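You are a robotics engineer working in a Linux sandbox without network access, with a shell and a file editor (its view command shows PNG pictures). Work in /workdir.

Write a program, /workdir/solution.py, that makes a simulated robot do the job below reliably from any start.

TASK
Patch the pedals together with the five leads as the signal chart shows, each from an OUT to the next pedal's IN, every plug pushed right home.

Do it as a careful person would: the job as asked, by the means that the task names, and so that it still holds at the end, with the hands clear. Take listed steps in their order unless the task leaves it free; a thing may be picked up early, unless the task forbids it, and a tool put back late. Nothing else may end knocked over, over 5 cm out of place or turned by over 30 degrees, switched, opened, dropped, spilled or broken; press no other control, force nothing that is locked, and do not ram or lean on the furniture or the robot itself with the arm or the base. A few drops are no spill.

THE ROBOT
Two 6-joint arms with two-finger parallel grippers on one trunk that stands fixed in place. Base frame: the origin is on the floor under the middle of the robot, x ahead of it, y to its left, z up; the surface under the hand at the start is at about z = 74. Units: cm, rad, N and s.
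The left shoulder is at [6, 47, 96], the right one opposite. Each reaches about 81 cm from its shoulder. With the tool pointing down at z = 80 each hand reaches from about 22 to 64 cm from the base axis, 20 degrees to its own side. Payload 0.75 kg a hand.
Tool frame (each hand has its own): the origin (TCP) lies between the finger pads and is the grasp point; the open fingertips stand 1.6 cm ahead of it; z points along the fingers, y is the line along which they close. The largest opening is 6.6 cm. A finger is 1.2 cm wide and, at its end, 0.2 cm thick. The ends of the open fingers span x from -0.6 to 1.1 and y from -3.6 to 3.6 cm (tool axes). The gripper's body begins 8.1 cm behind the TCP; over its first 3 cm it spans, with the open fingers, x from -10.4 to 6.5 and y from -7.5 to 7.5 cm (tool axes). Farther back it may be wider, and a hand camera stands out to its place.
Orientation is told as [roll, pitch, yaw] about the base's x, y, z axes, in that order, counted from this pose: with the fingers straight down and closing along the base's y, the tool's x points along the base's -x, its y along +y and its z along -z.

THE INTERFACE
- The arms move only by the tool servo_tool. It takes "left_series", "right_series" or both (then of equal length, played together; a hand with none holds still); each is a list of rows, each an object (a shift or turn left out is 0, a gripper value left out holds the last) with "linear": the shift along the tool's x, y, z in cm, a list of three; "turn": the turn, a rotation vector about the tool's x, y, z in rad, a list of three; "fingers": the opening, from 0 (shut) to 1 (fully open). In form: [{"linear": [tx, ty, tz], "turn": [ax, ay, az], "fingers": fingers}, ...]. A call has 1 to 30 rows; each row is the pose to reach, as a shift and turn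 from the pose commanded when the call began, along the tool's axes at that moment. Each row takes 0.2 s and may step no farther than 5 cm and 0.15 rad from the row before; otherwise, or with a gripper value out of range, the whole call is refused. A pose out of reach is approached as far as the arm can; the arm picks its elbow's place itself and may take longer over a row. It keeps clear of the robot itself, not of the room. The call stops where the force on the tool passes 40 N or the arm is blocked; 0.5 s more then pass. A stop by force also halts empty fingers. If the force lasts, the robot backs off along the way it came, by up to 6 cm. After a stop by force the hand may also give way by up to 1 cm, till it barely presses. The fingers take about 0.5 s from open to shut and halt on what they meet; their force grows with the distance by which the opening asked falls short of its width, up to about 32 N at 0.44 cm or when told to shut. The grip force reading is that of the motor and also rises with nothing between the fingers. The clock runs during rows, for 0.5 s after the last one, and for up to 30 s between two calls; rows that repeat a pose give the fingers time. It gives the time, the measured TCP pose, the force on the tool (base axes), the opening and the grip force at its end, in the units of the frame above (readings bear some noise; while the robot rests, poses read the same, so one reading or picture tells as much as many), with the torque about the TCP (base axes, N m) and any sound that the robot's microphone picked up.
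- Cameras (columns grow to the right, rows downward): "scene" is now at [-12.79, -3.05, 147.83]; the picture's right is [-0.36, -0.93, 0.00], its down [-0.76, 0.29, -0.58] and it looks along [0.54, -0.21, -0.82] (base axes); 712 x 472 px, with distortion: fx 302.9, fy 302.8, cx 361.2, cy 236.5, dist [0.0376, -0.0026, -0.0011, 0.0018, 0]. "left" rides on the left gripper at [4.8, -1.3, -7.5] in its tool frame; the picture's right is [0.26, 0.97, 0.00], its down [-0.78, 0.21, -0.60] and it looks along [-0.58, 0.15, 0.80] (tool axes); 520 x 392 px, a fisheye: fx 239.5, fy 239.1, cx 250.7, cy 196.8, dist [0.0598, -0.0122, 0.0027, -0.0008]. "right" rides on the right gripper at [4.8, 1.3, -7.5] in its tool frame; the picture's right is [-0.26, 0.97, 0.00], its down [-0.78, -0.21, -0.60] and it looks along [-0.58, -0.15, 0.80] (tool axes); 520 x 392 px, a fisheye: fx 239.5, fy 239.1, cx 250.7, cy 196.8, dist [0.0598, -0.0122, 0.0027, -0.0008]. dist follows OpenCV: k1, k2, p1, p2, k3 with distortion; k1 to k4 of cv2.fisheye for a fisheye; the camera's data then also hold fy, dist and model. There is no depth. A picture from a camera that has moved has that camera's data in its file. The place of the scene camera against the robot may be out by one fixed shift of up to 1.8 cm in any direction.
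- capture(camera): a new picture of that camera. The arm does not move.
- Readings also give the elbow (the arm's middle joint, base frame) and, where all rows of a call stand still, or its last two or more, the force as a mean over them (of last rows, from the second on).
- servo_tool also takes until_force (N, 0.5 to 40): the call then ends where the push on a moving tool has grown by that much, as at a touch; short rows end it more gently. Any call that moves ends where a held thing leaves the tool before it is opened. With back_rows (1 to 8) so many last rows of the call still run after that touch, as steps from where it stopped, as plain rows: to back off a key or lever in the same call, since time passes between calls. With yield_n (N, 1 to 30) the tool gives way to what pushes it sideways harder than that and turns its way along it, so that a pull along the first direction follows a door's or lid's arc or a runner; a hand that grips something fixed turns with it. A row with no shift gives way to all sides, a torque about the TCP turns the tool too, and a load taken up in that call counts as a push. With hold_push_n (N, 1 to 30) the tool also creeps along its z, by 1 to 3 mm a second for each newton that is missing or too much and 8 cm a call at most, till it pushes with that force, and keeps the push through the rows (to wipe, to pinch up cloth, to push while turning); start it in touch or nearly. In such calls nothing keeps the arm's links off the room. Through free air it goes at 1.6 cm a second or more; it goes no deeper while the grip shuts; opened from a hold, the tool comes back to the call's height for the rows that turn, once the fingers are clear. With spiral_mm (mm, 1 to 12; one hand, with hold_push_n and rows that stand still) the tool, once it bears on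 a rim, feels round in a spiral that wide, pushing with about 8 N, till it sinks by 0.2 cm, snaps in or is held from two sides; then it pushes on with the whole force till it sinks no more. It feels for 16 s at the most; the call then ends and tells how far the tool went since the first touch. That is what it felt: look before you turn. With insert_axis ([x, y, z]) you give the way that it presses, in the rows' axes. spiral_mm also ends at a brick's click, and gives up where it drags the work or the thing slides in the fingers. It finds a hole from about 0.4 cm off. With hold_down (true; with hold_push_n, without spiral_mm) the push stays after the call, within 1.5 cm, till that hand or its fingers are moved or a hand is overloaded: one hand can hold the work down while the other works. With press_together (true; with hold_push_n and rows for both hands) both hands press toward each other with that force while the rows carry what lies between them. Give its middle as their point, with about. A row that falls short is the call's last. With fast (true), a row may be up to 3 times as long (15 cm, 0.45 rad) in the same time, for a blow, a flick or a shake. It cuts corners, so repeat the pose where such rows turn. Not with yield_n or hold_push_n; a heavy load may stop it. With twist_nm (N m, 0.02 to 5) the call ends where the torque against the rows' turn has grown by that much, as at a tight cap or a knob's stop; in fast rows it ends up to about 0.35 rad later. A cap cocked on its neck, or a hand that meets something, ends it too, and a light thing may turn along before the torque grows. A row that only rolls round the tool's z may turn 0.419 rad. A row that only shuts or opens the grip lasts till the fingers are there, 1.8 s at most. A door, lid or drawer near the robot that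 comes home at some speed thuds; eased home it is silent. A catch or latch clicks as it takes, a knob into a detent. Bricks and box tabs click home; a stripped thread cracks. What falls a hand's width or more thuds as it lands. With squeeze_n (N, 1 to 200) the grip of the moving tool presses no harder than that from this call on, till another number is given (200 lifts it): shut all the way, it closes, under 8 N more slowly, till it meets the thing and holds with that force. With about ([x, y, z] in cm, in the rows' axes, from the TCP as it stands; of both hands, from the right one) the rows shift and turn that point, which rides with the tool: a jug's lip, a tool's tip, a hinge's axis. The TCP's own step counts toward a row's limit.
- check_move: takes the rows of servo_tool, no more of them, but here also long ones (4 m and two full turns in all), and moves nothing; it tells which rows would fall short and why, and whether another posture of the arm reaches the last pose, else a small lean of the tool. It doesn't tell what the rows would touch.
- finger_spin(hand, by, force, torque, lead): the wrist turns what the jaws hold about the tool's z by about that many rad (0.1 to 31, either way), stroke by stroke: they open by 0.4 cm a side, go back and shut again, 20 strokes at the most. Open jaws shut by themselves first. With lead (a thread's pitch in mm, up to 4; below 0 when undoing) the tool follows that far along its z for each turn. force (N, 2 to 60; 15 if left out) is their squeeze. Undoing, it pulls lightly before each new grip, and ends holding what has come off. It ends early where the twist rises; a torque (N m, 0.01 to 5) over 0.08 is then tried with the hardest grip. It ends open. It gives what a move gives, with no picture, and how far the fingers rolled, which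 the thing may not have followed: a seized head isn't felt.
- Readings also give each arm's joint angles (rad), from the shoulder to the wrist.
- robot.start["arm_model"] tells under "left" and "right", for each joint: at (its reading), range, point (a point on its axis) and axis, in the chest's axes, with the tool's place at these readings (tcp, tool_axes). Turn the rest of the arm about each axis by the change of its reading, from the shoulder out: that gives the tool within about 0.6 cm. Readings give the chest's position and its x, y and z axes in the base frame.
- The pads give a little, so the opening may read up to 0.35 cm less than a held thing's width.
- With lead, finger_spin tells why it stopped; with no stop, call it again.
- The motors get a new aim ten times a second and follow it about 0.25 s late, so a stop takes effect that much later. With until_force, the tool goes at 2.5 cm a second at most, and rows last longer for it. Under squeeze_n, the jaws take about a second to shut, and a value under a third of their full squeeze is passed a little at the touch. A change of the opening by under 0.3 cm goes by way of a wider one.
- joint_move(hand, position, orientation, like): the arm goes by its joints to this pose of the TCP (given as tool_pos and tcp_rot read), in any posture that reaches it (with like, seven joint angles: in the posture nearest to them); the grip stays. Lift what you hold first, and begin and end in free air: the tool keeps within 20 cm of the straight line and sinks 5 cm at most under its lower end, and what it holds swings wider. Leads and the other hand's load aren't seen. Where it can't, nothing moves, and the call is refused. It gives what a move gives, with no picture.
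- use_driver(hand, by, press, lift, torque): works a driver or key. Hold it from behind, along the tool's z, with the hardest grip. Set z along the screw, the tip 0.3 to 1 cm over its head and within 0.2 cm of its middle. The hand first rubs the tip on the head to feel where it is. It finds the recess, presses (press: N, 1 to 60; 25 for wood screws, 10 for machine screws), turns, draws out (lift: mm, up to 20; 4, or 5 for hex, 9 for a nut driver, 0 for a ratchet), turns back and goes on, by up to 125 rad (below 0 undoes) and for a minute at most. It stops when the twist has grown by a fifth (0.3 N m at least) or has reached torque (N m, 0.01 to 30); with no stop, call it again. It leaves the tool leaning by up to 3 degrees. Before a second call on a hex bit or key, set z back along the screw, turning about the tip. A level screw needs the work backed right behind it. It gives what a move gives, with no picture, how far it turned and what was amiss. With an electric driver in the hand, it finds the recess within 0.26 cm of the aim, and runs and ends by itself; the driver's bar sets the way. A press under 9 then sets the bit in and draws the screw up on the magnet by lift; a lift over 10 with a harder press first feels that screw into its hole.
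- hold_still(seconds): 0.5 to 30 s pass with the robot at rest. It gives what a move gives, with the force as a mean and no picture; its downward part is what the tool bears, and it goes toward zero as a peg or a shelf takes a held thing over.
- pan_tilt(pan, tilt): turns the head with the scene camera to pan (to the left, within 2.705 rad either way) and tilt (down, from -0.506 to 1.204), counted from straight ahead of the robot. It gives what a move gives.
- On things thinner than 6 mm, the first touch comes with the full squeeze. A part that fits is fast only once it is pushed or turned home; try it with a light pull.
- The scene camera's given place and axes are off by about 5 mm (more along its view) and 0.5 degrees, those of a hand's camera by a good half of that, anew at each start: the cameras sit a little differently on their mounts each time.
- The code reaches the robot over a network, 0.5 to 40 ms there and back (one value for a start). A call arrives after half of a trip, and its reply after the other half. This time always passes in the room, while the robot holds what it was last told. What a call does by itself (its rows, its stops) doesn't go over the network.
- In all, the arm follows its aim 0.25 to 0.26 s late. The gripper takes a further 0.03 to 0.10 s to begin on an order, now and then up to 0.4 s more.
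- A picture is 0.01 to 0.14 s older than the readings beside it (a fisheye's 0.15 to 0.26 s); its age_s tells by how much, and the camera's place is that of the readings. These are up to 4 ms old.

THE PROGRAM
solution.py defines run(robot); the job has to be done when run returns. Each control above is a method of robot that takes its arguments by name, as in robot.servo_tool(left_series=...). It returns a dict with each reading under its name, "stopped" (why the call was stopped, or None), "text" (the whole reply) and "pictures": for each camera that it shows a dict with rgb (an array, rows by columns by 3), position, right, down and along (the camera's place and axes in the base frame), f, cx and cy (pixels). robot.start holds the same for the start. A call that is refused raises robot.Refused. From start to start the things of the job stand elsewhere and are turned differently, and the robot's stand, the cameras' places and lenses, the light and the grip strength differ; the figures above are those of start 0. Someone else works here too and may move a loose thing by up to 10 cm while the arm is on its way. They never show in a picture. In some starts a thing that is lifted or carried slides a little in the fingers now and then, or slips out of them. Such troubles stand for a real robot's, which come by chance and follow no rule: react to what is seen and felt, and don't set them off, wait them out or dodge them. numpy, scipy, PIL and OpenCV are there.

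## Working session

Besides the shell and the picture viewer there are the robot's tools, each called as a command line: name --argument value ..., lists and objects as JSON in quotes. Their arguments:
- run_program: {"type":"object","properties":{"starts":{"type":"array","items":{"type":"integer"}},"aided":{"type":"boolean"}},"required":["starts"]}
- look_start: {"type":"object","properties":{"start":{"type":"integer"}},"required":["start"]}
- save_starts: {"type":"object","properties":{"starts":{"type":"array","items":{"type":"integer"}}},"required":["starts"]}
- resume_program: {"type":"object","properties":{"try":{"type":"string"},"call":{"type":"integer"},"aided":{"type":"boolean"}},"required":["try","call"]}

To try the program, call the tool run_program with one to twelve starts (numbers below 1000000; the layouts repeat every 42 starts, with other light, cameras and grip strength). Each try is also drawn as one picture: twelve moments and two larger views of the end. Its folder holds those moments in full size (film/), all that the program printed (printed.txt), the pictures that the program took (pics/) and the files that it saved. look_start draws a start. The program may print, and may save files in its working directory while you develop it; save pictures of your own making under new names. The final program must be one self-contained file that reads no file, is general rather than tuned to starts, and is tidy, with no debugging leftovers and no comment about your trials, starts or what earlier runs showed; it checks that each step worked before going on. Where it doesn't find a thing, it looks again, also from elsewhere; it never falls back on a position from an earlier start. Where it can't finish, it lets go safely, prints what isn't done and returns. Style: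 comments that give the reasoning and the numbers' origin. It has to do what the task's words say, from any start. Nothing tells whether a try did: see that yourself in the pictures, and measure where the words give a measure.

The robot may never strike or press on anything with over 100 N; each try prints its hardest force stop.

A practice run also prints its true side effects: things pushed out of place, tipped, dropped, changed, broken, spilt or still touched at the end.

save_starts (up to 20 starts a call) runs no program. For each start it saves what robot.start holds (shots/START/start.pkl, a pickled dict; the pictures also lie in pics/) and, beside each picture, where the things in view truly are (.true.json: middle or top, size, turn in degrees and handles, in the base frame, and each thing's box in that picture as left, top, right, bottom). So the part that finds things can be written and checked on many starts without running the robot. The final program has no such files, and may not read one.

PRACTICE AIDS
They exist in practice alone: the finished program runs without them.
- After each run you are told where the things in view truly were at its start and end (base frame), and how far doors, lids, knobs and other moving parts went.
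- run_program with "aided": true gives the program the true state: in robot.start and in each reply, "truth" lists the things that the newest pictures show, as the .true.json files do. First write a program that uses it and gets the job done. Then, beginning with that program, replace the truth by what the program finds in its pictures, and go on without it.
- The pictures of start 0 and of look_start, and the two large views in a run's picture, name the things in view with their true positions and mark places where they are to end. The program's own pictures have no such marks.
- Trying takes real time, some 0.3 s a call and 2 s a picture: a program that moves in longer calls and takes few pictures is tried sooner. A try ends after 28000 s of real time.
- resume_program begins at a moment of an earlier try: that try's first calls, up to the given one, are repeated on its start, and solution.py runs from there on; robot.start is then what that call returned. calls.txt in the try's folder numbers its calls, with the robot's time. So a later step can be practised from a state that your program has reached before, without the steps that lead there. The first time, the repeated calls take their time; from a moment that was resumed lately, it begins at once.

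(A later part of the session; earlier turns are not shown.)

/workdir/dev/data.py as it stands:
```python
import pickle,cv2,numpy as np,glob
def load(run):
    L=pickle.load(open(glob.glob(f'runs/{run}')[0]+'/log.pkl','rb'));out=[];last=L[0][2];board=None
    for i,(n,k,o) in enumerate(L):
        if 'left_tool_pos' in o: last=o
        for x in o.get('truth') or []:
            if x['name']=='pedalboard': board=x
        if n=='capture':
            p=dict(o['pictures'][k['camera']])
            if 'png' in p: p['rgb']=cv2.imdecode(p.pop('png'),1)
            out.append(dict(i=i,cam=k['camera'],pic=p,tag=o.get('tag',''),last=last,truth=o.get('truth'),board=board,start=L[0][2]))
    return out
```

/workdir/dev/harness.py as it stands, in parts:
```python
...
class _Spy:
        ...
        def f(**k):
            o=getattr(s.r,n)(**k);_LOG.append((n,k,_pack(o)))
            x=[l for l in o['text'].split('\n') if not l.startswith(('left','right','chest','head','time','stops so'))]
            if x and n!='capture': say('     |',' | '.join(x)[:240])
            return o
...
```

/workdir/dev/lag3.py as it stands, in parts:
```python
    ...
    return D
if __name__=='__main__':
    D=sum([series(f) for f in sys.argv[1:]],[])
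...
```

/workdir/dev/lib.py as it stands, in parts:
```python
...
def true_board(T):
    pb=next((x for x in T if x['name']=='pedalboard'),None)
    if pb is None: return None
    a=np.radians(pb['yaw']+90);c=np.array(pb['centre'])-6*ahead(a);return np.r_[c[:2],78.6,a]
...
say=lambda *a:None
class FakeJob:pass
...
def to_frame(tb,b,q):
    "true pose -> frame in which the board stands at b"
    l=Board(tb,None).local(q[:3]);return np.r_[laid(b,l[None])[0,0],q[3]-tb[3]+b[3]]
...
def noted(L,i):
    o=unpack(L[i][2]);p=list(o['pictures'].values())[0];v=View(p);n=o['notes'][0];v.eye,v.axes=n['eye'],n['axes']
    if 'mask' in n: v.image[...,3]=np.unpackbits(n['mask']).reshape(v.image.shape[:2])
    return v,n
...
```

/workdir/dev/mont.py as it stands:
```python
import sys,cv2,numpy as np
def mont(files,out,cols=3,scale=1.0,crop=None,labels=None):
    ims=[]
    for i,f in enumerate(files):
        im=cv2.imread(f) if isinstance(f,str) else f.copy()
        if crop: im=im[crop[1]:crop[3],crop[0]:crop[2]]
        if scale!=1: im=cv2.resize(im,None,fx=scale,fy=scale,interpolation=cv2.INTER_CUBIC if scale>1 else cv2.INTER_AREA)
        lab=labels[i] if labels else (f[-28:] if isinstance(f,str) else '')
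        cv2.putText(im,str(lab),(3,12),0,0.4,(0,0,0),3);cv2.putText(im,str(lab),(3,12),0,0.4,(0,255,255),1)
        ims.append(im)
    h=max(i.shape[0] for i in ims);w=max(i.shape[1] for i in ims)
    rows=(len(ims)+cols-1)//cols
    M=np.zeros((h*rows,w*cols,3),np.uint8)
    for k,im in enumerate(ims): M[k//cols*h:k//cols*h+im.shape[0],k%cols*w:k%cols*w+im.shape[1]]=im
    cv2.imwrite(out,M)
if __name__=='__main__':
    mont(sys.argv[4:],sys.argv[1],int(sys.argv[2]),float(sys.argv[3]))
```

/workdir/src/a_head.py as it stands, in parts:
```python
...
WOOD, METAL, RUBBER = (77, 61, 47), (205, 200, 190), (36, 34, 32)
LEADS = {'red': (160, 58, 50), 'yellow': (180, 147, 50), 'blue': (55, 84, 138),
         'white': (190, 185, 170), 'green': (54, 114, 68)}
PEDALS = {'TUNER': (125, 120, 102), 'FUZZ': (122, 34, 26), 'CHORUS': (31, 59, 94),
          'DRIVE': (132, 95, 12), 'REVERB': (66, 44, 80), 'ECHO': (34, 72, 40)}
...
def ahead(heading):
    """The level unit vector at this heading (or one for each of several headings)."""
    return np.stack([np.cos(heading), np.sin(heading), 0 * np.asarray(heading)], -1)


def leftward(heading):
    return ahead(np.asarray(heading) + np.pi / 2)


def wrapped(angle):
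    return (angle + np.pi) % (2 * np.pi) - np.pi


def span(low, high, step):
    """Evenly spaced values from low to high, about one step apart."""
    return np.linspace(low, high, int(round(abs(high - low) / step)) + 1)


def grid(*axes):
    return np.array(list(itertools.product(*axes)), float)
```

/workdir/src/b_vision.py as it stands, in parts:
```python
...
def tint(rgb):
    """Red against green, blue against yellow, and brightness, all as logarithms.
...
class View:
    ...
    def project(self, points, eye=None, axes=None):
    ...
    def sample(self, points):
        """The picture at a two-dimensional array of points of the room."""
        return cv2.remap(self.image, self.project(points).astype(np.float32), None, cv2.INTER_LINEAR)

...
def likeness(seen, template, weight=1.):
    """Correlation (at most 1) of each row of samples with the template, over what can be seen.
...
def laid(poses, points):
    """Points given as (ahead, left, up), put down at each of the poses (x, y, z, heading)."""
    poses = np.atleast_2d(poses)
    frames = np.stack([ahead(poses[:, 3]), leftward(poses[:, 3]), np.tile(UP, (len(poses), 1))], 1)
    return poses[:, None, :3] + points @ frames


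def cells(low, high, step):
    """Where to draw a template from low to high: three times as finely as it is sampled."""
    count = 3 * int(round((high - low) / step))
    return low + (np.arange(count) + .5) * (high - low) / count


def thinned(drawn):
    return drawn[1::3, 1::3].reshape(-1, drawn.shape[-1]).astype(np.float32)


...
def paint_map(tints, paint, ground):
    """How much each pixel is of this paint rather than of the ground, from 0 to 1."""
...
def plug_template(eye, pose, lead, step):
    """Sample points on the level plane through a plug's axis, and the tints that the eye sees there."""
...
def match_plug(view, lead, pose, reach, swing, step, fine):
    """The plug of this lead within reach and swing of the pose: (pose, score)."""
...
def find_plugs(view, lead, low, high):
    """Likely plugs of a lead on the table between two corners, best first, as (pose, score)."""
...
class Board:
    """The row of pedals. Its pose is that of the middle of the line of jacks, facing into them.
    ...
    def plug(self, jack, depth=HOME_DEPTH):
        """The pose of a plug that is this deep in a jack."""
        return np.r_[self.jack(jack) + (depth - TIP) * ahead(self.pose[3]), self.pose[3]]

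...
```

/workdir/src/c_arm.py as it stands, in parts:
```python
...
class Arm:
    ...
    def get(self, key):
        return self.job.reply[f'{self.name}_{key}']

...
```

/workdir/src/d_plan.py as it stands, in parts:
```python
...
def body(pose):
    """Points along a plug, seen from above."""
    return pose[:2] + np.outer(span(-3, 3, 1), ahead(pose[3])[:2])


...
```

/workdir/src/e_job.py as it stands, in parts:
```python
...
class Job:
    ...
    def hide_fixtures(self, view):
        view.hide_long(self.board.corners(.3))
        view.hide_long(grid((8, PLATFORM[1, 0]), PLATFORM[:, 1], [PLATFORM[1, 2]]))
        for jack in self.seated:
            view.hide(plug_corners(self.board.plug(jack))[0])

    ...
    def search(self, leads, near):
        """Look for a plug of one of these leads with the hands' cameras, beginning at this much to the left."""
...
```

View /workdir/tmp/a.png

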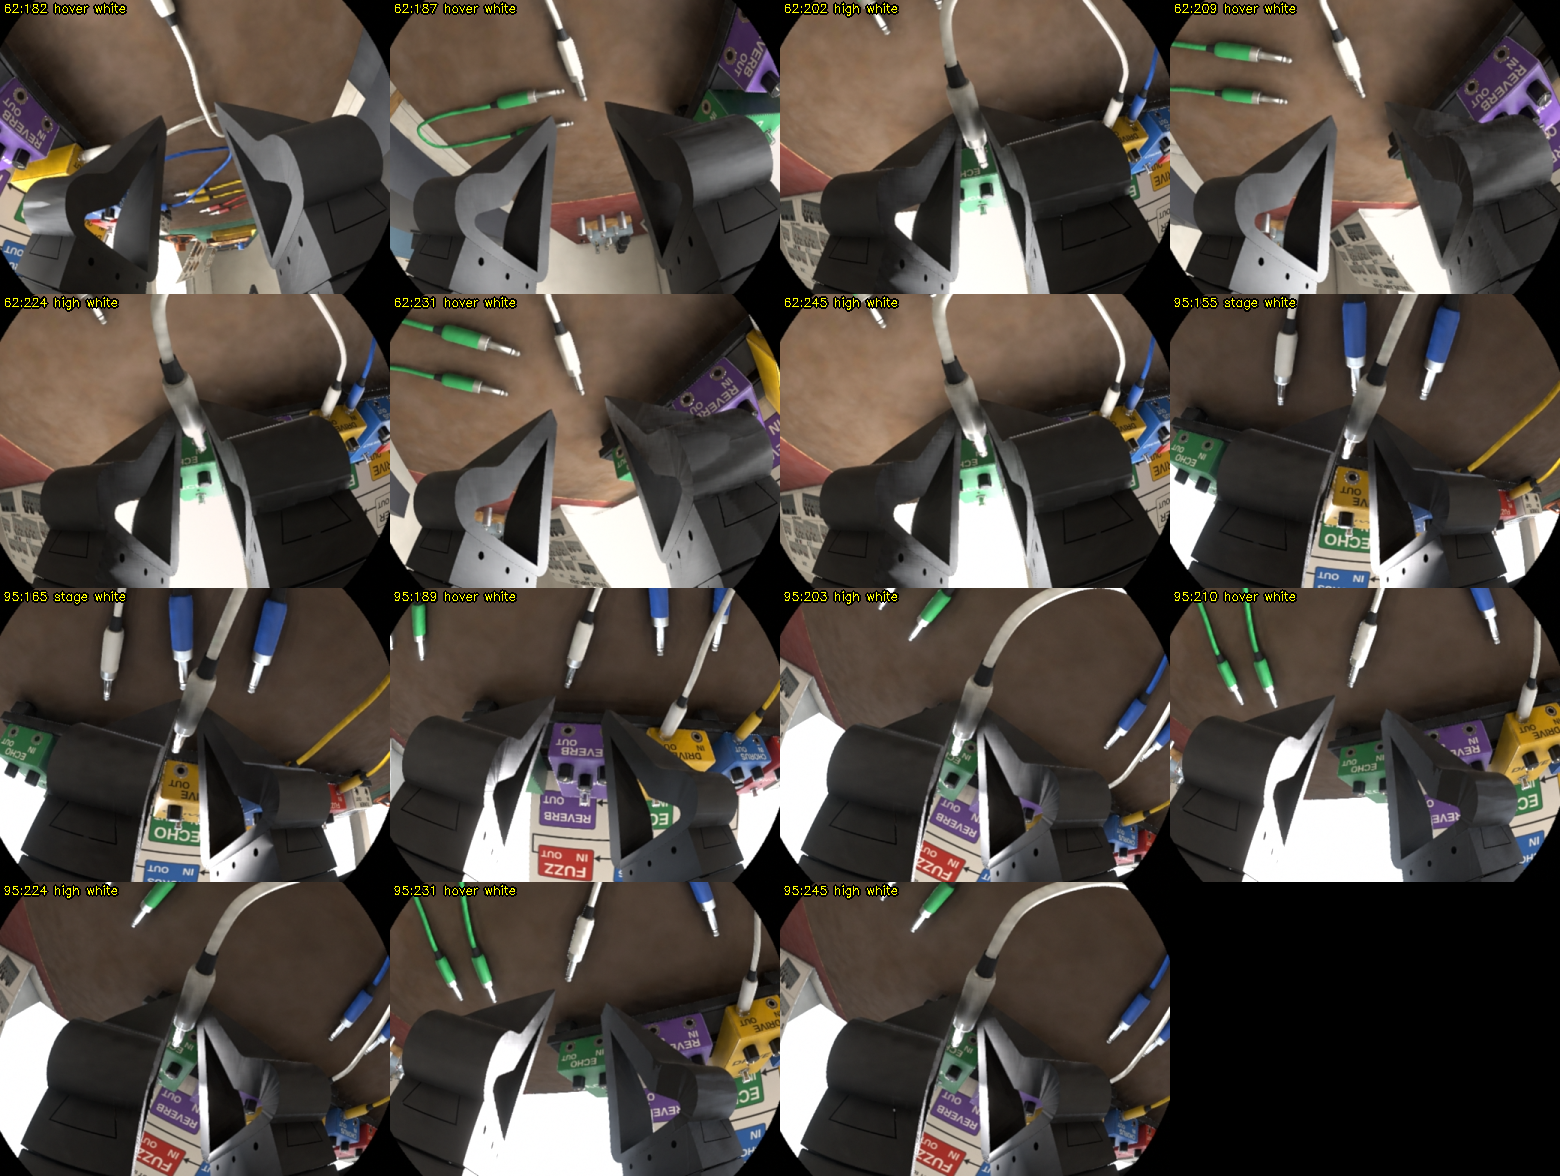

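```bash
cd /workdir && cat > dev/mkset.py <<'E'
# collect table views with truth from aided runs -> tmp/set.pkl
exec(open('dev/lib.py').read())
import re
S=[]
for d in sorted(glob.glob('runs/01[4-7]*')+glob.glob('runs/02*')):
    try: L=pickle.load(open(d+'/log.pkl','rb'))
    except Exception as e: continue
    txt=open(d+'/say.txt').read().split('\n')
    surveys={int(l.split()[0]) for l in txt if re.match(r'\d+ board ',l)}
    board=None;known={};last=None;tb=None
    for i,(n,k,o) in enumerate(L):
        T=o.get('truth') or []
        if true_board(T) is not None: tb=true_board(T)
        for l in LEADS:
            P=[x for x in T if x['name']==l+' plug']
            if P: known[l]=P
        if n!='capture' or 'notes' not in o or tb is None: continue
        N=o['notes'][0];board=N.get('board',board);kind=N['tag'].split()[0]
        if board is None or kind not in('scene','hover','low','search') or (kind=='scene' and i not in surveys): continue
        P={l:[np.r_[to_frame(tb,board,np.r_[x['centre'],np.radians(x['yaw']+90)]),x.get('tilt') or 0] for x in known.get(l,[])] for l in LEADS}
        key=(kind,N['tag'],np.round(N['eye']).tolist(),[np.round(p[:2]).tolist() for l in LEADS for p in P[l]])
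        if any(s['key']==key and s['run']==d for s in S[-150:]): continue
        m=[l for l in txt if l.startswith('%d   %s ['%(i,kind))]
        got=np.array(re.search(r'\[(.*?)\]',m[0]).group(1).split(),float) if m else None
        S.append(dict(run=d,i=i,kind=kind,tag=N['tag'],key=key,board=board,plugs=P,got=got,entry=L[i]))
pickle.dump(S,open('tmp/set.pkl','wb'))
import collections;print(collections.Counter(s['kind'] for s in S))
E
time python3 dev/mkset.py; ls -la tmp/set.pkl; free -g | head -2
```

```text
Counter({'hover': 210, 'scene': 201, 'low': 183, 'search': 114})
-rw-r--r-- 1 agent agent 233825941 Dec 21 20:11 tmp/set.pkl
               total        used        free      shared  buff/cache   available
Mem:               3           0           2           0           1           3
real	0m11.167s
user	0m8.935s
sys	0m2.114s
```

```bash
cd /workdir && cat > dev/setlib.py <<'E'
exec(open('/workdir/dev/lib.py').read())
S=pickle.load(open('/workdir/tmp/set.pkl','rb'))
def vw(s):
    e=s['entry'];o={**e[2],'pictures':{c:dict(p) for c,p in e[2]['pictures'].items()}}
    return noted([(e[0],e[1],o)],0)[0]
def lying(s,l): return [p for p in s['plugs'][l] if p[2]<75.2]
E
cat > dev/t_mean.py <<'E'
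exec(open('/workdir/dev/setlib.py').read())
A,Bs=np.meshgrid(span(-7,5.5,.05),span(-1.8,1.8,.05));pts=np.dstack([A,Bs,0*A])
out=[];lab=[]
for kind in('hover','low'):
  for l in LEADS:
    st=[]
    for s in S:
        if s['tag']!=kind+' '+l or s['got'] is None: continue
        g=s['got']
        if not any(np.linalg.norm(p[:2]-g[:2])<1.2 for p in lying(s,l)): continue
        v=vw(s);x=v.sample(laid(g,pts.reshape(-1,3)).reshape(pts.shape))
        if v.project(g[:3])[0]<250.7*0+0: pass
        if (v.eye-g[:3])@leftward(g[3])<0: x=x[::-1]
        gr=np.median(x[(np.abs(Bs)>1.2)&(x[...,3]>0),:3],0);y=x[...,:3]-gr;y[x[...,3]<.9]=np.nan;st.append(y)
    st=np.array(st);m=np.nanmean(st,0);sd=np.nanstd(st,0)
    print(kind,l,len(st),*['%s %s+-%s'%(n,np.nanmean(m[k],0),np.nanmean(sd[k],0)) for n,k in (('barrel',(A>-3)&(A<-.6)&(abs(Bs)<.4)),('collar',(A>.3)&(A<.7)&(abs(Bs)<.4)),('shaft',(A>1.8)&(A<3.3)&(abs(Bs)<.2)),('boot',(A>-4.2)&(A<-3.6)&(abs(Bs)<.25)))],'model',tint(LEADS[l])-tint(WOOD))
    im=np.vstack([np.nan_to_num(m[...,::-1])*110+128,np.nan_to_num(sd[...,::-1])*500]);out.append(np.clip(im,0,255).astype(np.uint8));lab.append(kind+' '+l)
print(tint(METAL)-tint(WOOD),tint(RUBBER)-tint(WOOD))
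mont([np.hstack([cv2.cvtColor(o[...,0],cv2.COLOR_GRAY2BGR)]) for o in out],'tmp/a.png',5,1.2,labels=lab)
E
python3 dev/t_mean.py 2>&1 | grep -v Warn
```

```text
  st=np.array(st);m=np.nanmean(st,0);sd=np.nanstd(st,0)
  var = nanvar(a, axis=axis, dtype=dtype, out=out, ddof=ddof,
hover red 40 barrel [ 0.62 -0.2   0.26]+-[0.14 0.09 0.14] collar [-0.16  0.24  0.71]+-[0.04 0.05 0.14] shaft [-0.18  0.25  0.65]+-[0.03 0.05 0.15] boot [-0.17  0.24 -0.17]+-[0.03 0.05 0.13] model [ 0.73 -0.27  0.14]
hover yellow 32 barrel [-0.04 -0.74  0.42]+-[0.06 0.27 0.12] collar [-0.18  0.25  0.68]+-[0.03 0.06 0.16] shaft [-0.18  0.26  0.57]+-[0.03 0.05 0.17] boot [-0.16  0.25 -0.2 ]+-[0.07 0.06 0.13] model [-0.02 -0.75  0.33]
hover blue 33 barrel [-0.57  0.97  0.27]+-[0.1  0.13 0.12] collar [-0.19  0.27  0.65]+-[0.03 0.06 0.17] shaft [-0.18  0.24  0.47]+-[0.03 0.05 0.19] boot [-0.19  0.28 -0.21]+-[0.02 0.04 0.13] model [-0.59  0.98  0.19]
hover white 45 barrel [-0.19  0.27  0.6 ]+-[0.04 0.09 0.11] collar [-0.19  0.27  0.57]+-[0.03 0.05 0.16] shaft [-0.18  0.26  0.44]+-[0.03 0.06 0.19] boot [-0.2   0.28 -0.22]+-[0.03 0.06 0.15] model [-0.18  0.24  0.61]
hover green 33 barrel [-0.93  0.21  0.16]+-[0.13 0.05 0.14] collar [-0.2   0.28  0.49]+-[0.03 0.05 0.17] shaft [-0.19  0.28  0.43]+-[0.02 0.04 0.16] boot [-0.2   0.29 -0.3 ]+-[0.02 0.03 0.16] model [-0.89  0.2   0.12]
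low red 38 barrel [ 0.52 -0.15  0.19]+-[0.18 0.11 0.16] collar [0.05 0.11 0.58]+-[0.19 0.11 0.15] shaft [-0.16  0.22  0.68]+-[0.04 0.06 0.14] boot [-0.16  0.22 -0.23]+-[0.04 0.07 0.16] model [ 0.73 -0.27  0.14]
low yellow 32 barrel [-0.01 -0.66  0.33]+-[0.04 0.25 0.12] collar [-0.12 -0.01  0.59]+-[0.05 0.18 0.14] shaft [-0.17  0.23  0.56]+-[0.03 0.05 0.18] boot [-0.16  0.23 -0.25]+-[0.07 0.07 0.15] model [-0.02 -0.75  0.33]
low blue 34 barrel [-0.52  0.91  0.2 ]+-[0.12 0.15 0.13] collar [-0.28  0.48  0.49]+-[0.07 0.13 0.16] shaft [-0.16  0.22  0.42]+-[0.05 0.06 0.24] boot [-0.19  0.27 -0.25]+-[0.04 0.07 0.17] model [-0.59  0.98  0.19]
low white 41 barrel [-0.18  0.23  0.53]+-[0.02 0.05 0.11] collar [-0.19  0.26  0.58]+-[0.03 0.05 0.14] shaft [-0.18  0.25  0.44]+-[0.03 0.05 0.2 ] boot [-0.19  0.27 -0.31]+-[0.02 0.03 0.15] model [-0.18  0.24  0.61]
low green 33 barrel [-0.9   0.2   0.08]+-[0.14 0.04 0.15] collar [-0.33  0.26  0.46]+-[0.12 0.05 0.18] shaft [-0.19  0.27  0.45]+-[0.03 0.05 0.18] boot [-0.19  0.28 -0.36]+-[0.02 0.04 0.18] model [-0.89  0.2   0.12]
[-0.18  0.27  0.66] [-0.16  0.26 -0.29]
```

View /workdir/tmp/a.png

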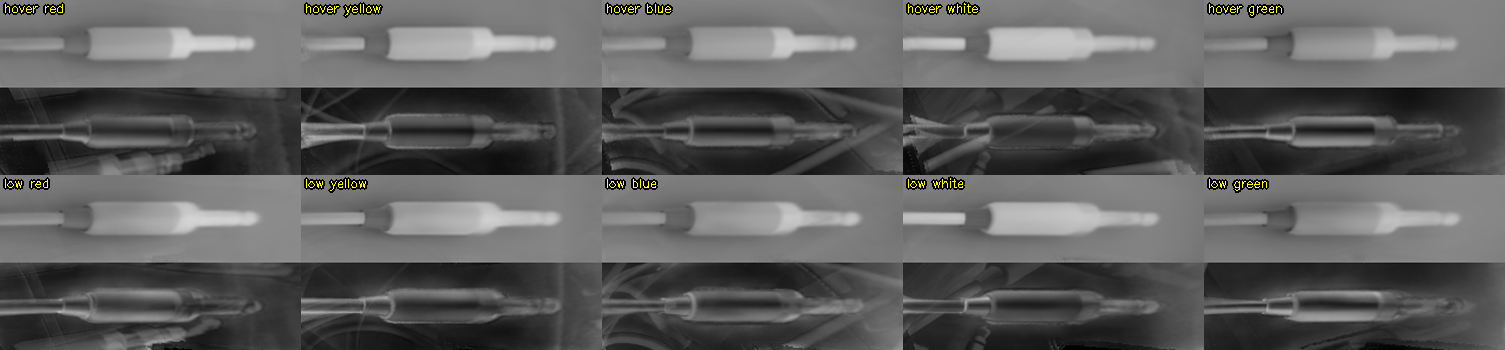

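```bash
cd /workdir && cat > dev/mkcand.py <<'E'
exec(open('/workdir/dev/setlib.py').read())
cv2.setNumThreads(1)
names=list(PEDALS);half=int(sys.argv[1]);C=[]
def prep(s):
    v=vw(s);J=FakeJob();J.board=Board(s['board'],names)
    J.seated={j:l for l in LEADS for p in s['plugs'][l] for j in range(12) if p[2]>78 and np.linalg.norm(J.board.plug(j)[:2]-p[:2])<1.5}
    Job.hide_fixtures(J,v);return v
for k,s in enumerate(S):
    if k%2!=half: continue
    v=prep(s);x,y=s['board'][:2]
    if s['kind']=='scene': lo,hi=(17,y-56),(x+14,y+56)
    elif s['kind']=='search': lo,hi=v.eye[:2]-(4,14),v.eye[:2]+(20,14)
    else: lo,hi=v.eye[:2]-(12,12),v.eye[:2]+(12,12)
    for l in (LEADS if s['kind'] in('scene','search') else s['tag'].split()[1:]):
        P=lying(s,l)
        if not P and s['kind']!='hover': continue
        M=find_plugs(v,l,lo,hi);T=[]
        for p in P:
            if s['kind']!='scene':
                b=laid(p[:4],grid(span(-4.5,3.5,.5),[0],[0]))
                if v.sample(b)[0,:,3].mean()<.8 or (s['kind']!='search' and np.linalg.norm(p[:2]-s['got'][:2])>4): continue
            m=max((match_plug(v,l,np.r_[p[:2],74.65,p[3]+a],.8,.15,.3,.2) for a in (0,np.pi)),key=lambda m:m[1])
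            T.append(m);C.append((k,l,m[0],m[1],True))
        for pose,sc in M:
            if sc>.3 and not any(np.linalg.norm(pose[:2]-t[:2])<1 and abs(wrapped(pose[3]-t[3]))<.3 for t,_ in T) and not any(np.linalg.norm(pose[:2]-p[:2])<1.3 and abs(wrapped(2*(pose[3]-p[3])))<.5 for p in P):
                other=min([np.linalg.norm(body(p)-(pose[:2]-1.8*ahead(pose[3])[:2]),axis=1).min() for m in LEADS for p in lying(s,m)]+[9])
                C.append((k,l,pose,sc,False if other>1.1 else None))
pickle.dump(C,open(f'tmp/cand{half}.pkl','wb'))
E
sed -i 's/^def lying/def prep(s):\n    v=vw(s);J=FakeJob();J.board=Board(s["board"],list(PEDALS))\n    J.seated={j:l for l in LEADS for p in s["plugs"][l] for j in range(12) if p[2]>78 and np.linalg.norm(J.board.plug(j)[:2]-p[:2])<1.5}\n    Job.hide_fixtures(J,v);return v\ndef lying/' dev/setlib.py
export OMP_NUM_THREADS=1 OPENBLAS_NUM_THREADS=1; time (python3 dev/mkcand.py 0 & python3 dev/mkcand.py 1; wait)
```

```text
Still running in the background as job /tmp/bash_jobs.1000/7138a3be1c1a (pid 5991).
```

```bash
cd /workdir && cat > dev/t_var.py <<'E'
exec(open('/workdir/dev/setlib.py').read())
import os,collections
C=sum((pickle.load(open(f'tmp/cand{h}.pkl','rb')) for h in (0,1)),[]);C.sort(key=lambda c:c[0])
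A,Bs=np.meshgrid(cells(-5.8,4.8,.2),cells(-1.25,1.25,.2));PT=thinned(np.dstack([A,Bs,0*A]))
D=[];cur=None
for k,l,pose,sc,t in C:
    if t is not True and sc<.38: continue
    if cur!=k:
        cur=k;s=S[k];v=prep(s);x,y=s['board'][:2]
        c=(np.array([x-14,y]),(10,40)) if s['kind']=='scene' else (v.eye[:2]+(6,0),(8,8))
        g=v.sample(np.c_[c[0]+grid(span(-1,1,.05),span(-1,1,.05))*c[1],np.full(41*41,74.)][None])[0]
        ground=np.median(g[g[:,3]>.9,:3],0)
    D.append(dict(k=k,run=s['run'][5:],i=s['i'],kind=s['kind'],lead=l,pose=pose,true=t,old=sc,eye=v.eye.copy(),ground=ground,seen=v.sample(laid(pose,PT))[0],temp=plug_template(v.eye,pose,l,.2)[1]))
pickle.dump((D,PT),open('tmp/D.pkl','wb'));print(collections.Counter((d['kind'],d['true']) for d in D))
E
sleep 200; cat /tmp/bash_jobs.1000/7138a3be1c1a/stderr; ls -la tmp/cand*
```

```text
ls: cannot access 'tmp/cand*': No such file or directory
```

```bash
cd /workdir && python3 dev/t_var.py && cat > dev/t_var2.py <<'E'
exec(open('/workdir/dev/lib.py').read())
D,PT=pickle.load(open('tmp/D.pkl','rb'))
a,b=PT[:,0],np.abs(PT[:,1])
def foreign(d,lo=.3,hi=.6):
    m=np.max([paint_map(d['seen'],p,d['ground']) for l,p in LEADS.items() if l not in('white',d['lead'])],0)
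    return np.clip((m-lo)/(hi-lo),0,1)
def report(name,f):
    sc=np.array([f(d) for d in D]);txt='%-22s'%name
    for grp in (('scene',),('hover','low','search')):
        for white in (True,False):
            sel=np.array([d['kind'] in grp and (d['lead']=='white')==white for d in D]);t=np.array([d['true'] is True for d in D]);fa=np.array([d['true'] is False for d in D])
            T,F=sc[sel&t],sc[sel&fa]
            txt+=' | T %.2f %.2f %.2f %.2f F %.2f %.2f ov%3d'%(*np.percentile(T,(0,1,5,50)),*np.percentile(F,(99,100)),(T[:,None]<F).sum()*1e4/len(T)/len(F))
    print(txt);return sc
def L(d,w=1.,mask=None,k=1.,temp=None):
    s=d['seen'].copy();t=(d['temp'] if temp is None else temp).copy();s[:,2]*=k;t[:,2]*=k
    if mask is not None: s[:,3]*=1-mask
    return likeness(s[None],t,w)[0]
if __name__=='__main__' and len(sys.argv)<2:
    report('base',L)
    for lo,hi in((.3,.6),(.1,.3),(.05,.15)): report('mask %s'%lo,lambda d:L(d,mask=foreign(d,lo,hi)))
    for k in(.5,.75,1.4): report('mask k%s'%k,lambda d:L(d,mask=foreign(d,.1,.3),k=k))
    for w in(.3,.6): report('shaft w%s'%w,lambda d:L(d,np.where(a>.8,w,1),mask=foreign(d,.1,.3)))
    for w in(.3,2): report('cable w%s'%w,lambda d:L(d,np.where(a<-4.5,w,1),mask=foreign(d,.1,.3)))
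    for w in(2,3): report('boot w%s'%w,lambda d:L(d,np.where((a>-4.6)&(a<-3.2)&(b<.5),w,1),mask=foreign(d,.1,.3)))
    report('narrow shaft',lambda d:L(d,np.where((b>.85)&((a>1)|(a<-4)),.1,1),mask=foreign(d,.1,.3)))
E
python3 dev/t_var2.py
```

```text
Counter({('scene', False): 1908, ('scene', True): 1132, ('scene', None): 1080, ('search', False): 306, ('hover', False): 248, ('low', False): 212, ('search', True): 203, ('hover', True): 191, ('low', True): 168, ('search', None): 157, ('hover', None): 72, ('low', None): 71})
base                   | T 0.58 0.61 0.68 0.83 F 0.62 0.66 ov 10 | T 0.31 0.58 0.70 0.82 F 0.63 0.73 ov 33 | T 0.56 0.56 0.57 0.80 F 0.66 0.77 ov159 | T 0.35 0.37 0.52 0.81 F 0.81 0.84 ov349
mask 0.3               | T 0.64 0.67 0.73 0.83 F 0.66 0.71 ov  2 | T 0.25 0.61 0.71 0.81 F 0.63 0.73 ov 25 | T 0.47 0.49 0.64 0.77 F 0.65 0.72 ov 90 | T 0.35 0.45 0.65 0.81 F 0.81 0.84 ov267
mask 0.1               | T 0.10 0.16 0.21 0.44 F 0.55 0.60 ov2506 | T -0.02 0.56 0.62 0.74 F 0.63 0.73 ov 50 | T -0.06 -0.01 0.01 0.16 F 0.51 0.56 ov4676 | T 0.35 0.38 0.58 0.79 F 0.81 0.84 ov334
mask 0.05              | T -0.03 -0.02 -0.00 0.10 F 0.43 0.52 ov4688 | T -0.04 0.52 0.58 0.72 F 0.63 0.73 ov110 | T -0.07 -0.07 -0.03 0.02 F 0.50 0.56 ov6081 | T 0.27 0.36 0.55 0.79 F 0.81 0.84 ov348
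mask k0.5              | T 0.11 0.16 0.22 0.40 F 0.51 0.53 ov2098 | T 0.01 0.59 0.66 0.80 F 0.69 0.83 ov 94 | T -0.01 0.01 0.03 0.18 F 0.35 0.40 ov3721 | T 0.37 0.44 0.63 0.84 F 0.88 0.89 ov327
mask k0.75             | T 0.10 0.16 0.22 0.42 F 0.53 0.55 ov2385 | T -0.01 0.59 0.65 0.77 F 0.66 0.78 ov 62 | T -0.04 0.00 0.02 0.17 F 0.46 0.49 ov4348 | T 0.36 0.41 0.61 0.82 F 0.84 0.87 ov326
mask k1.4              | T 0.09 0.14 0.21 0.46 F 0.57 0.64 ov2566 | T -0.04 0.51 0.58 0.73 F 0.60 0.67 ov 56 | T -0.08 -0.02 0.01 0.15 F 0.57 0.61 ov4954 | T 0.31 0.35 0.54 0.75 F 0.75 0.80 ov352
shaft w0.3             | T 0.09 0.19 0.26 0.49 F 0.56 0.63 ov1747 | T -0.03 0.55 0.60 0.74 F 0.66 0.70 ov 74 | T -0.01 -0.01 0.02 0.19 F 0.53 0.57 ov4000 | T 0.30 0.35 0.58 0.81 F 0.81 0.85 ov381
shaft w0.6             | T 0.09 0.17 0.23 0.47 F 0.54 0.61 ov2087 | T -0.03 0.56 0.61 0.74 F 0.64 0.72 ov 58 | T -0.04 -0.01 0.02 0.18 F 0.52 0.56 ov4352 | T 0.33 0.36 0.58 0.80 F 0.81 0.85 ov352
cable w0.3             | T 0.10 0.17 0.21 0.44 F 0.55 0.60 ov2557 | T -0.04 0.58 0.63 0.75 F 0.65 0.77 ov 50 | T -0.05 -0.00 0.02 0.16 F 0.51 0.55 ov4684 | T 0.36 0.40 0.57 0.80 F 0.82 0.85 ov312
cable w2               | T 0.09 0.14 0.22 0.43 F 0.55 0.59 ov2456 | T -0.01 0.55 0.61 0.73 F 0.62 0.69 ov 54 | T -0.08 -0.02 0.02 0.16 F 0.50 0.56 ov4673 | T 0.32 0.37 0.59 0.79 F 0.79 0.84 ov373
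boot w2                | T 0.09 0.16 0.23 0.44 F 0.53 0.57 ov2055 | T -0.05 0.55 0.62 0.74 F 0.62 0.73 ov 43 | T -0.06 -0.00 0.02 0.18 F 0.52 0.56 ov4320 | T 0.33 0.37 0.58 0.79 F 0.81 0.84 ov318
boot w3                | T 0.09 0.16 0.24 0.46 F 0.53 0.56 ov1711 | T -0.08 0.55 0.62 0.73 F 0.61 0.72 ov 41 | T -0.05 -0.00 0.02 0.19 F 0.52 0.57 ov3961 | T 0.30 0.37 0.58 0.79 F 0.81 0.84 ov327
narrow shaft           | T 0.11 0.18 0.25 0.48 F 0.53 0.60 ov1767 | T -0.03 0.54 0.60 0.73 F 0.63 0.74 ov 62 | T -0.06 0.01 0.02 0.19 F 0.49 0.53 ov4184 | T 0.35 0.37 0.58 0.80 F 0.82 0.84 ov356
```

```bash
cd /workdir && python3 - <<'E'
s=open('dev/t_var2.py').read()
old=s[s.index('def foreign'):s.index('def report')]
s=s.replace(old,'''def foreign(d,lo=.1,hi=.25):
    c=(d['seen'][:,:3]-d['ground'])[:,:2];own=1.5*(tint(LEADS[d['lead']])-tint(WOOD))[:2] if d['lead']!='white' else np.zeros(2)+1e-3;ne=(tint(METAL)-tint(WOOD))[:2];z=np.zeros(2)
    def seg(p,q):
        t=np.clip((c-p)@(q-p)/((q-p)@(q-p)),0,1);return np.linalg.norm(c-p-t[:,None]*(q-p),axis=1)
    m=np.min([seg(z,ne),seg(z,own),seg(ne,own)],0)
    return np.clip((m-lo)/(hi-lo),0,1)
''')
s=s.replace("((.3,.6),(.1,.3),(.05,.15))","((.2,.4),(.1,.25),(.06,.15))").replace("foreign(d,.1,.3)","foreign(d)")
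open('dev/t_var2.py','w').write(s)
E
python3 dev/t_var2.py; cat > dev/t_var3.py <<'E'
import sys;sys.argv+=['x']
exec(open('/workdir/dev/t_var2.py').read());exec(open('/workdir/dev/setlib.py').read())
sc=np.array([L(d,mask=foreign(d)) for d in D]);ims=[];lab=[]
t=[i for i in np.argsort(sc) if D[i]['true'] is True][:24];f=[i for i in np.argsort(-sc) if D[i]['true'] is False][:24]
A,Bs=np.meshgrid(span(-8,7,.06),span(-3.5,3.5,.06));pts=np.dstack([A,Bs,0*A])
for i in t+f:
    d=D[i];v=prep(S[d['k']]);P=laid(d['pose'],pts.reshape(-1,3)).reshape(pts.shape)
    im=cv2.remap(v.lens['rgb'][...,::-1].copy(),v.project(P).astype(np.float32),None,cv2.INTER_CUBIC);im[v.sample(P)[...,3]<.5]//=3
    ims.append(im);lab.append('%s %s:%d %s %s %.2f'%('T' if d['true'] else 'F',d['run'][1:3]+'_'+d['run'][9:],d['i'],d['kind'][:3],d['lead'][0],sc[i]))
mont(ims,'tmp/a.png',6,1,None,labels=lab)
E
python3 dev/t_var3.py
```

```text
base                   | T 0.58 0.61 0.68 0.83 F 0.62 0.66 ov 10 | T 0.31 0.58 0.70 0.82 F 0.63 0.73 ov 33 | T 0.56 0.56 0.57 0.80 F 0.66 0.77 ov159 | T 0.35 0.37 0.52 0.81 F 0.81 0.84 ov349
mask 0.2               | T 0.67 0.67 0.73 0.83 F 0.70 0.70 ov  6 | T 0.31 0.63 0.71 0.82 F 0.63 0.73 ov 25 | T 0.68 0.68 0.73 0.81 F 0.66 0.77 ov 13 | T 0.35 0.46 0.66 0.82 F 0.81 0.84 ov239
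mask 0.1               | T 0.67 0.67 0.73 0.83 F 0.73 0.74 ov 12 | T 0.31 0.65 0.72 0.82 F 0.63 0.73 ov 24 | T 0.68 0.69 0.74 0.81 F 0.66 0.77 ov 11 | T 0.35 0.46 0.66 0.82 F 0.81 0.84 ov237
mask 0.06              | T 0.67 0.67 0.73 0.83 F 0.73 0.74 ov 11 | T 0.31 0.65 0.72 0.82 F 0.63 0.73 ov 22 | T 0.67 0.68 0.72 0.81 F 0.66 0.77 ov 13 | T 0.34 0.46 0.66 0.82 F 0.81 0.84 ov235
mask k0.5              | T 0.66 0.66 0.70 0.81 F 0.69 0.71 ov 11 | T 0.38 0.66 0.73 0.84 F 0.69 0.83 ov 26 | T 0.63 0.65 0.71 0.80 F 0.62 0.71 ov  4 | T 0.39 0.50 0.68 0.86 F 0.88 0.89 ov259
mask k0.75             | T 0.67 0.67 0.72 0.82 F 0.70 0.73 ov 11 | T 0.34 0.66 0.73 0.83 F 0.66 0.78 ov 20 | T 0.67 0.68 0.73 0.81 F 0.64 0.75 ov  6 | T 0.37 0.49 0.67 0.84 F 0.84 0.87 ov243
mask k1.4              | T 0.67 0.67 0.74 0.84 F 0.75 0.76 ov 14 | T 0.29 0.60 0.71 0.81 F 0.60 0.71 ov 27 | T 0.69 0.69 0.74 0.82 F 0.68 0.78 ov 16 | T 0.31 0.40 0.63 0.79 F 0.76 0.80 ov243
shaft w0.3             | T 0.69 0.69 0.77 0.85 F 0.71 0.74 ov  9 | T 0.26 0.61 0.68 0.80 F 0.66 0.70 ov 22 | T 0.71 0.71 0.76 0.84 F 0.63 0.70 ov  0 | T 0.32 0.38 0.62 0.82 F 0.81 0.85 ov353
shaft w0.6             | T 0.68 0.68 0.75 0.84 F 0.72 0.74 ov 10 | T 0.29 0.63 0.70 0.81 F 0.65 0.72 ov 22 | T 0.70 0.70 0.76 0.83 F 0.62 0.74 ov  2 | T 0.35 0.44 0.64 0.82 F 0.81 0.85 ov289
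cable w0.3             | T 0.66 0.67 0.74 0.84 F 0.74 0.75 ov 13 | T 0.31 0.66 0.72 0.83 F 0.65 0.77 ov 25 | T 0.69 0.69 0.73 0.81 F 0.68 0.78 ov 17 | T 0.36 0.48 0.66 0.82 F 0.82 0.85 ov226
cable w2               | T 0.67 0.67 0.72 0.82 F 0.72 0.73 ov 12 | T 0.31 0.63 0.71 0.81 F 0.62 0.69 ov 24 | T 0.68 0.68 0.73 0.81 F 0.64 0.75 ov  7 | T 0.33 0.44 0.65 0.82 F 0.79 0.84 ov280
boot w2                | T 0.67 0.67 0.72 0.83 F 0.72 0.74 ov 12 | T 0.30 0.65 0.71 0.82 F 0.62 0.73 ov 25 | T 0.69 0.69 0.74 0.82 F 0.65 0.76 ov  8 | T 0.36 0.45 0.66 0.82 F 0.81 0.84 ov260
boot w3                | T 0.67 0.67 0.72 0.82 F 0.71 0.74 ov 12 | T 0.29 0.62 0.71 0.81 F 0.61 0.72 ov 25 | T 0.68 0.70 0.75 0.82 F 0.65 0.76 ov  5 | T 0.37 0.43 0.66 0.82 F 0.81 0.84 ov296
narrow shaft           | T 0.68 0.68 0.74 0.83 F 0.73 0.76 ov 12 | T 0.35 0.66 0.72 0.82 F 0.63 0.74 ov 26 | T 0.68 0.70 0.74 0.82 F 0.64 0.76 ov  5 | T 0.35 0.44 0.67 0.82 F 0.82 0.84 ov265
```

View /workdir/tmp/a.png

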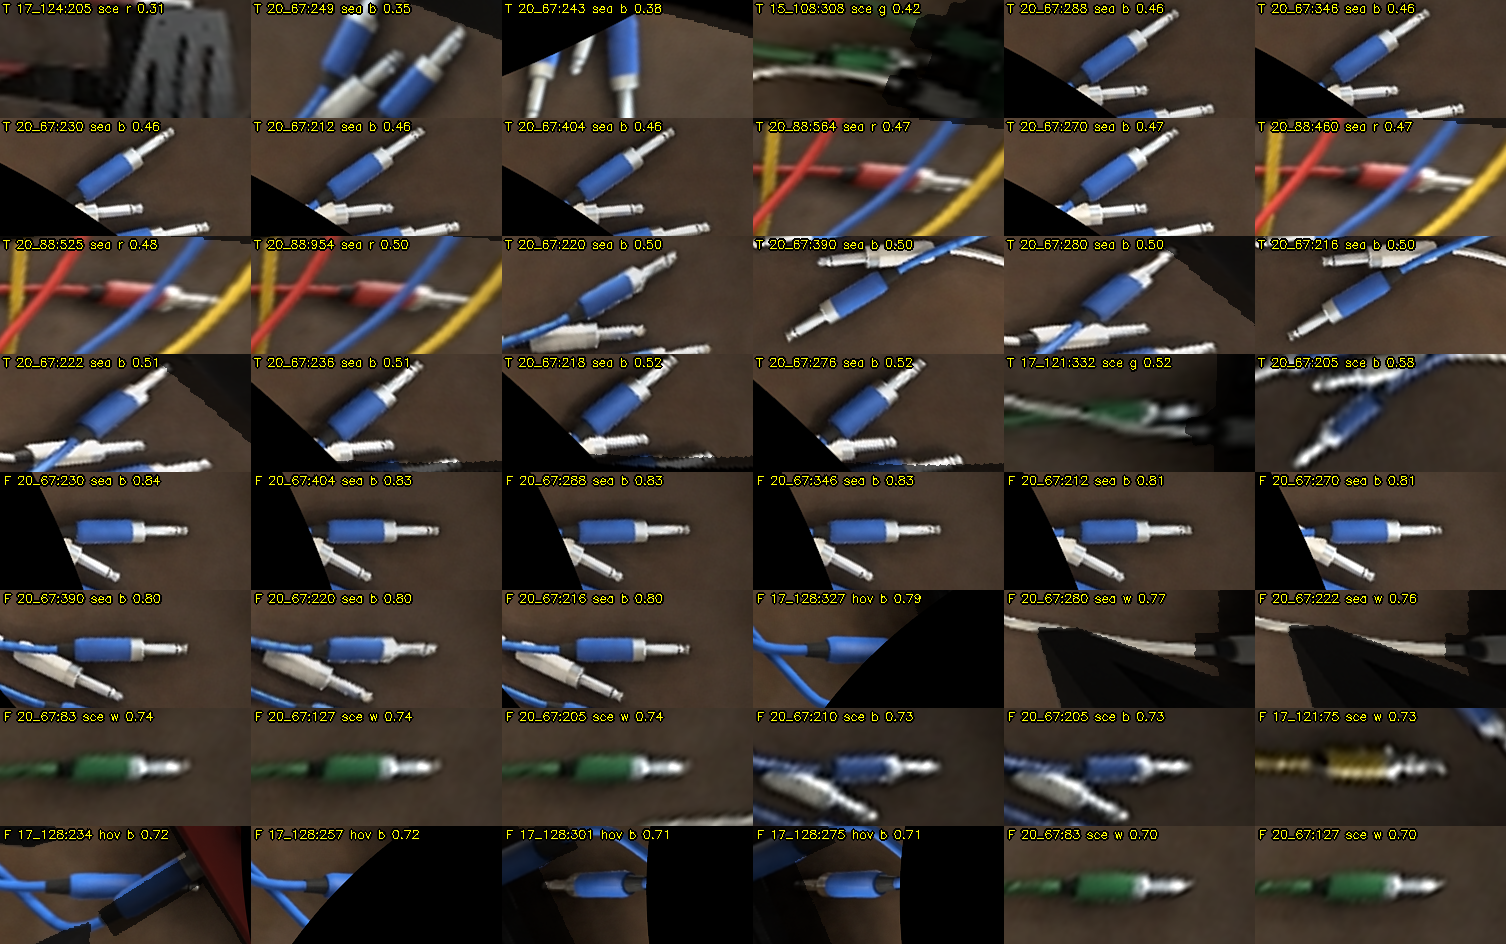

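```bash
cd /workdir && cat > dev/t_var4.py <<'E'
import sys;sys.argv+=['x']
exec(open('/workdir/dev/t_var2.py').read())
D=[d for d in D if not((d['run'] in('020_start67','017_start128') and d['lead']=='blue') or (d['run']=='020_start88' and d['kind']=='search') or (d['run'],d['i']) in(('017_start124',205),('015_start108',308)))]
bar=(a>-3.3)&(a<-.3)&(b<.5);sha=(a>.5)&(a<3.5)&(b<.35)
def G(d,w=1.,c=1.4,p=.5,k=1,lo=.1,hi=.25,e=0):
    m=foreign(d,lo,hi);vis=d['seen'][:,3]*(1-m)
    return L(d,w,mask=m,k=k)*min(1,c*vis[bar].mean())**p*(1-e+e*vis[sha].mean())
report('base',L)
for c,p in((1.4,.5),(1.4,1),(1.2,.5),(1,.3),(2,1)): report('c%s p%s'%(c,p),lambda d:G(d,c=c,p=p))
for w in(.4,.6): report('shaft %s'%w,lambda d:G(d,np.where(a>.8,w,1)))
report('k.75',lambda d:G(d,k=.75))
report('k.75 sh.6',lambda d:G(d,np.where(a>.8,.6,1),k=.75))
report('lo.15',lambda d:G(d,lo=.15,hi=.3))
report('e.2',lambda d:G(d,e=.2))
sc=report('k.85 sh.6 e.2',lambda d:G(d,np.where(a>.8,.6,1),k=.85,e=.2))
exec(open('/workdir/dev/setlib.py').read());ims=[];lab=[]
def uniq(I):
    seen=set();o=[]
    for i in I:
        k=(D[i]['run'],D[i]['lead'],D[i]['kind'],tuple(np.round(D[i]['pose'][:2]/3)))
        if k not in seen: seen.add(k);o.append(i)
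    return o[:24]
t=uniq([i for i in np.argsort(sc) if D[i]['true'] is True]);f=uniq([i for i in np.argsort(-sc) if D[i]['true'] is False])
A,Bs=np.meshgrid(span(-8,7,.06),span(-3.5,3.5,.06));pts=np.dstack([A,Bs,0*A])
for i in t+f:
    d=D[i];v=prep(S[d['k']]);P=laid(d['pose'],pts.reshape(-1,3)).reshape(pts.shape)
    im=cv2.remap(v.lens['rgb'][...,::-1].copy(),v.project(P).astype(np.float32),None,cv2.INTER_CUBIC);im[v.sample(P)[...,3]<.5]//=3
    ims.append(im);lab.append('%s %s:%d %s %s %.2f'%('T' if d['true'] else 'F',d['run'][1:3]+'_'+d['run'][9:],d['i'],d['kind'][:3],d['lead'][0],sc[i]))
mont(ims,'tmp/a.png',6,1,None,labels=lab)
E
python3 dev/t_var4.py
```

```text
base                   | T 0.58 0.61 0.68 0.83 F 0.62 0.66 ov 10 | T 0.52 0.60 0.71 0.82 F 0.63 0.67 ov 12 | T 0.56 0.56 0.57 0.80 F 0.66 0.77 ov159 | T 0.61 0.64 0.70 0.82 F 0.56 0.67 ov  0
c1.4 p0.5              | T 0.67 0.67 0.74 0.83 F 0.62 0.65 ov  0 | T 0.19 0.54 0.71 0.82 F 0.63 0.68 ov 35 | T 0.63 0.65 0.69 0.81 F 0.59 0.66 ov  0 | T 0.59 0.66 0.71 0.82 F 0.56 0.60 ov  0
c1.4 p1                | T 0.67 0.67 0.74 0.83 F 0.62 0.65 ov  0 | T 0.05 0.36 0.71 0.82 F 0.63 0.68 ov142 | T 0.50 0.54 0.66 0.81 F 0.59 0.66 ov 32 | T 0.50 0.66 0.71 0.82 F 0.56 0.60 ov  1
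c1.2 p0.5              | T 0.67 0.67 0.74 0.83 F 0.62 0.65 ov  0 | T 0.17 0.50 0.71 0.82 F 0.63 0.68 ov 64 | T 0.58 0.60 0.66 0.81 F 0.59 0.62 ov  2 | T 0.55 0.66 0.71 0.82 F 0.56 0.60 ov  0
c1 p0.3                | T 0.67 0.67 0.74 0.83 F 0.62 0.65 ov  0 | T 0.29 0.59 0.70 0.82 F 0.62 0.68 ov 25 | T 0.62 0.62 0.67 0.81 F 0.59 0.62 ov  0 | T 0.57 0.66 0.71 0.82 F 0.55 0.59 ov  0
c2 p1                  | T 0.67 0.67 0.74 0.83 F 0.62 0.65 ov  0 | T 0.07 0.51 0.71 0.82 F 0.63 0.68 ov 55 | T 0.68 0.69 0.73 0.81 F 0.60 0.66 ov  0 | T 0.61 0.67 0.71 0.82 F 0.56 0.60 ov  0
shaft 0.4              | T 0.69 0.69 0.76 0.85 F 0.65 0.69 ov  0 | T 0.18 0.54 0.68 0.80 F 0.65 0.69 ov 44 | T 0.63 0.65 0.71 0.84 F 0.58 0.62 ov  0 | T 0.58 0.63 0.70 0.83 F 0.56 0.61 ov  0
shaft 0.6              | T 0.68 0.68 0.75 0.84 F 0.64 0.67 ov  0 | T 0.18 0.54 0.69 0.81 F 0.64 0.68 ov 40 | T 0.63 0.65 0.70 0.83 F 0.59 0.62 ov  0 | T 0.58 0.64 0.70 0.83 F 0.56 0.61 ov  0
k.75                   | T 0.67 0.67 0.74 0.82 F 0.60 0.62 ov  0 | T 0.18 0.54 0.73 0.83 F 0.66 0.71 ov 68 | T 0.62 0.64 0.68 0.81 F 0.59 0.64 ov  1 | T 0.61 0.67 0.73 0.84 F 0.57 0.61 ov  0
k.75 sh.6              | T 0.68 0.68 0.75 0.83 F 0.62 0.65 ov  0 | T 0.17 0.54 0.71 0.82 F 0.66 0.72 ov 71 | T 0.62 0.64 0.69 0.82 F 0.58 0.62 ov  0 | T 0.60 0.66 0.72 0.85 F 0.57 0.62 ov  0
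lo.15                  | T 0.67 0.67 0.74 0.83 F 0.62 0.64 ov  0 | T 0.18 0.55 0.71 0.82 F 0.63 0.68 ov 28 | T 0.66 0.68 0.70 0.81 F 0.59 0.66 ov  0 | T 0.59 0.66 0.71 0.82 F 0.56 0.60 ov  0
e.2                    | T 0.63 0.67 0.74 0.83 F 0.61 0.64 ov  0 | T 0.17 0.54 0.71 0.82 F 0.59 0.66 ov 28 | T 0.63 0.65 0.69 0.81 F 0.59 0.66 ov  1 | T 0.59 0.65 0.71 0.82 F 0.49 0.56 ov  0
k.85 sh.6 e.2          | T 0.65 0.68 0.75 0.83 F 0.62 0.64 ov  0 | T 0.16 0.54 0.70 0.82 F 0.60 0.66 ov 44 | T 0.63 0.65 0.69 0.82 F 0.58 0.62 ov  0 | T 0.59 0.65 0.71 0.84 F 0.50 0.56 ov  0
```

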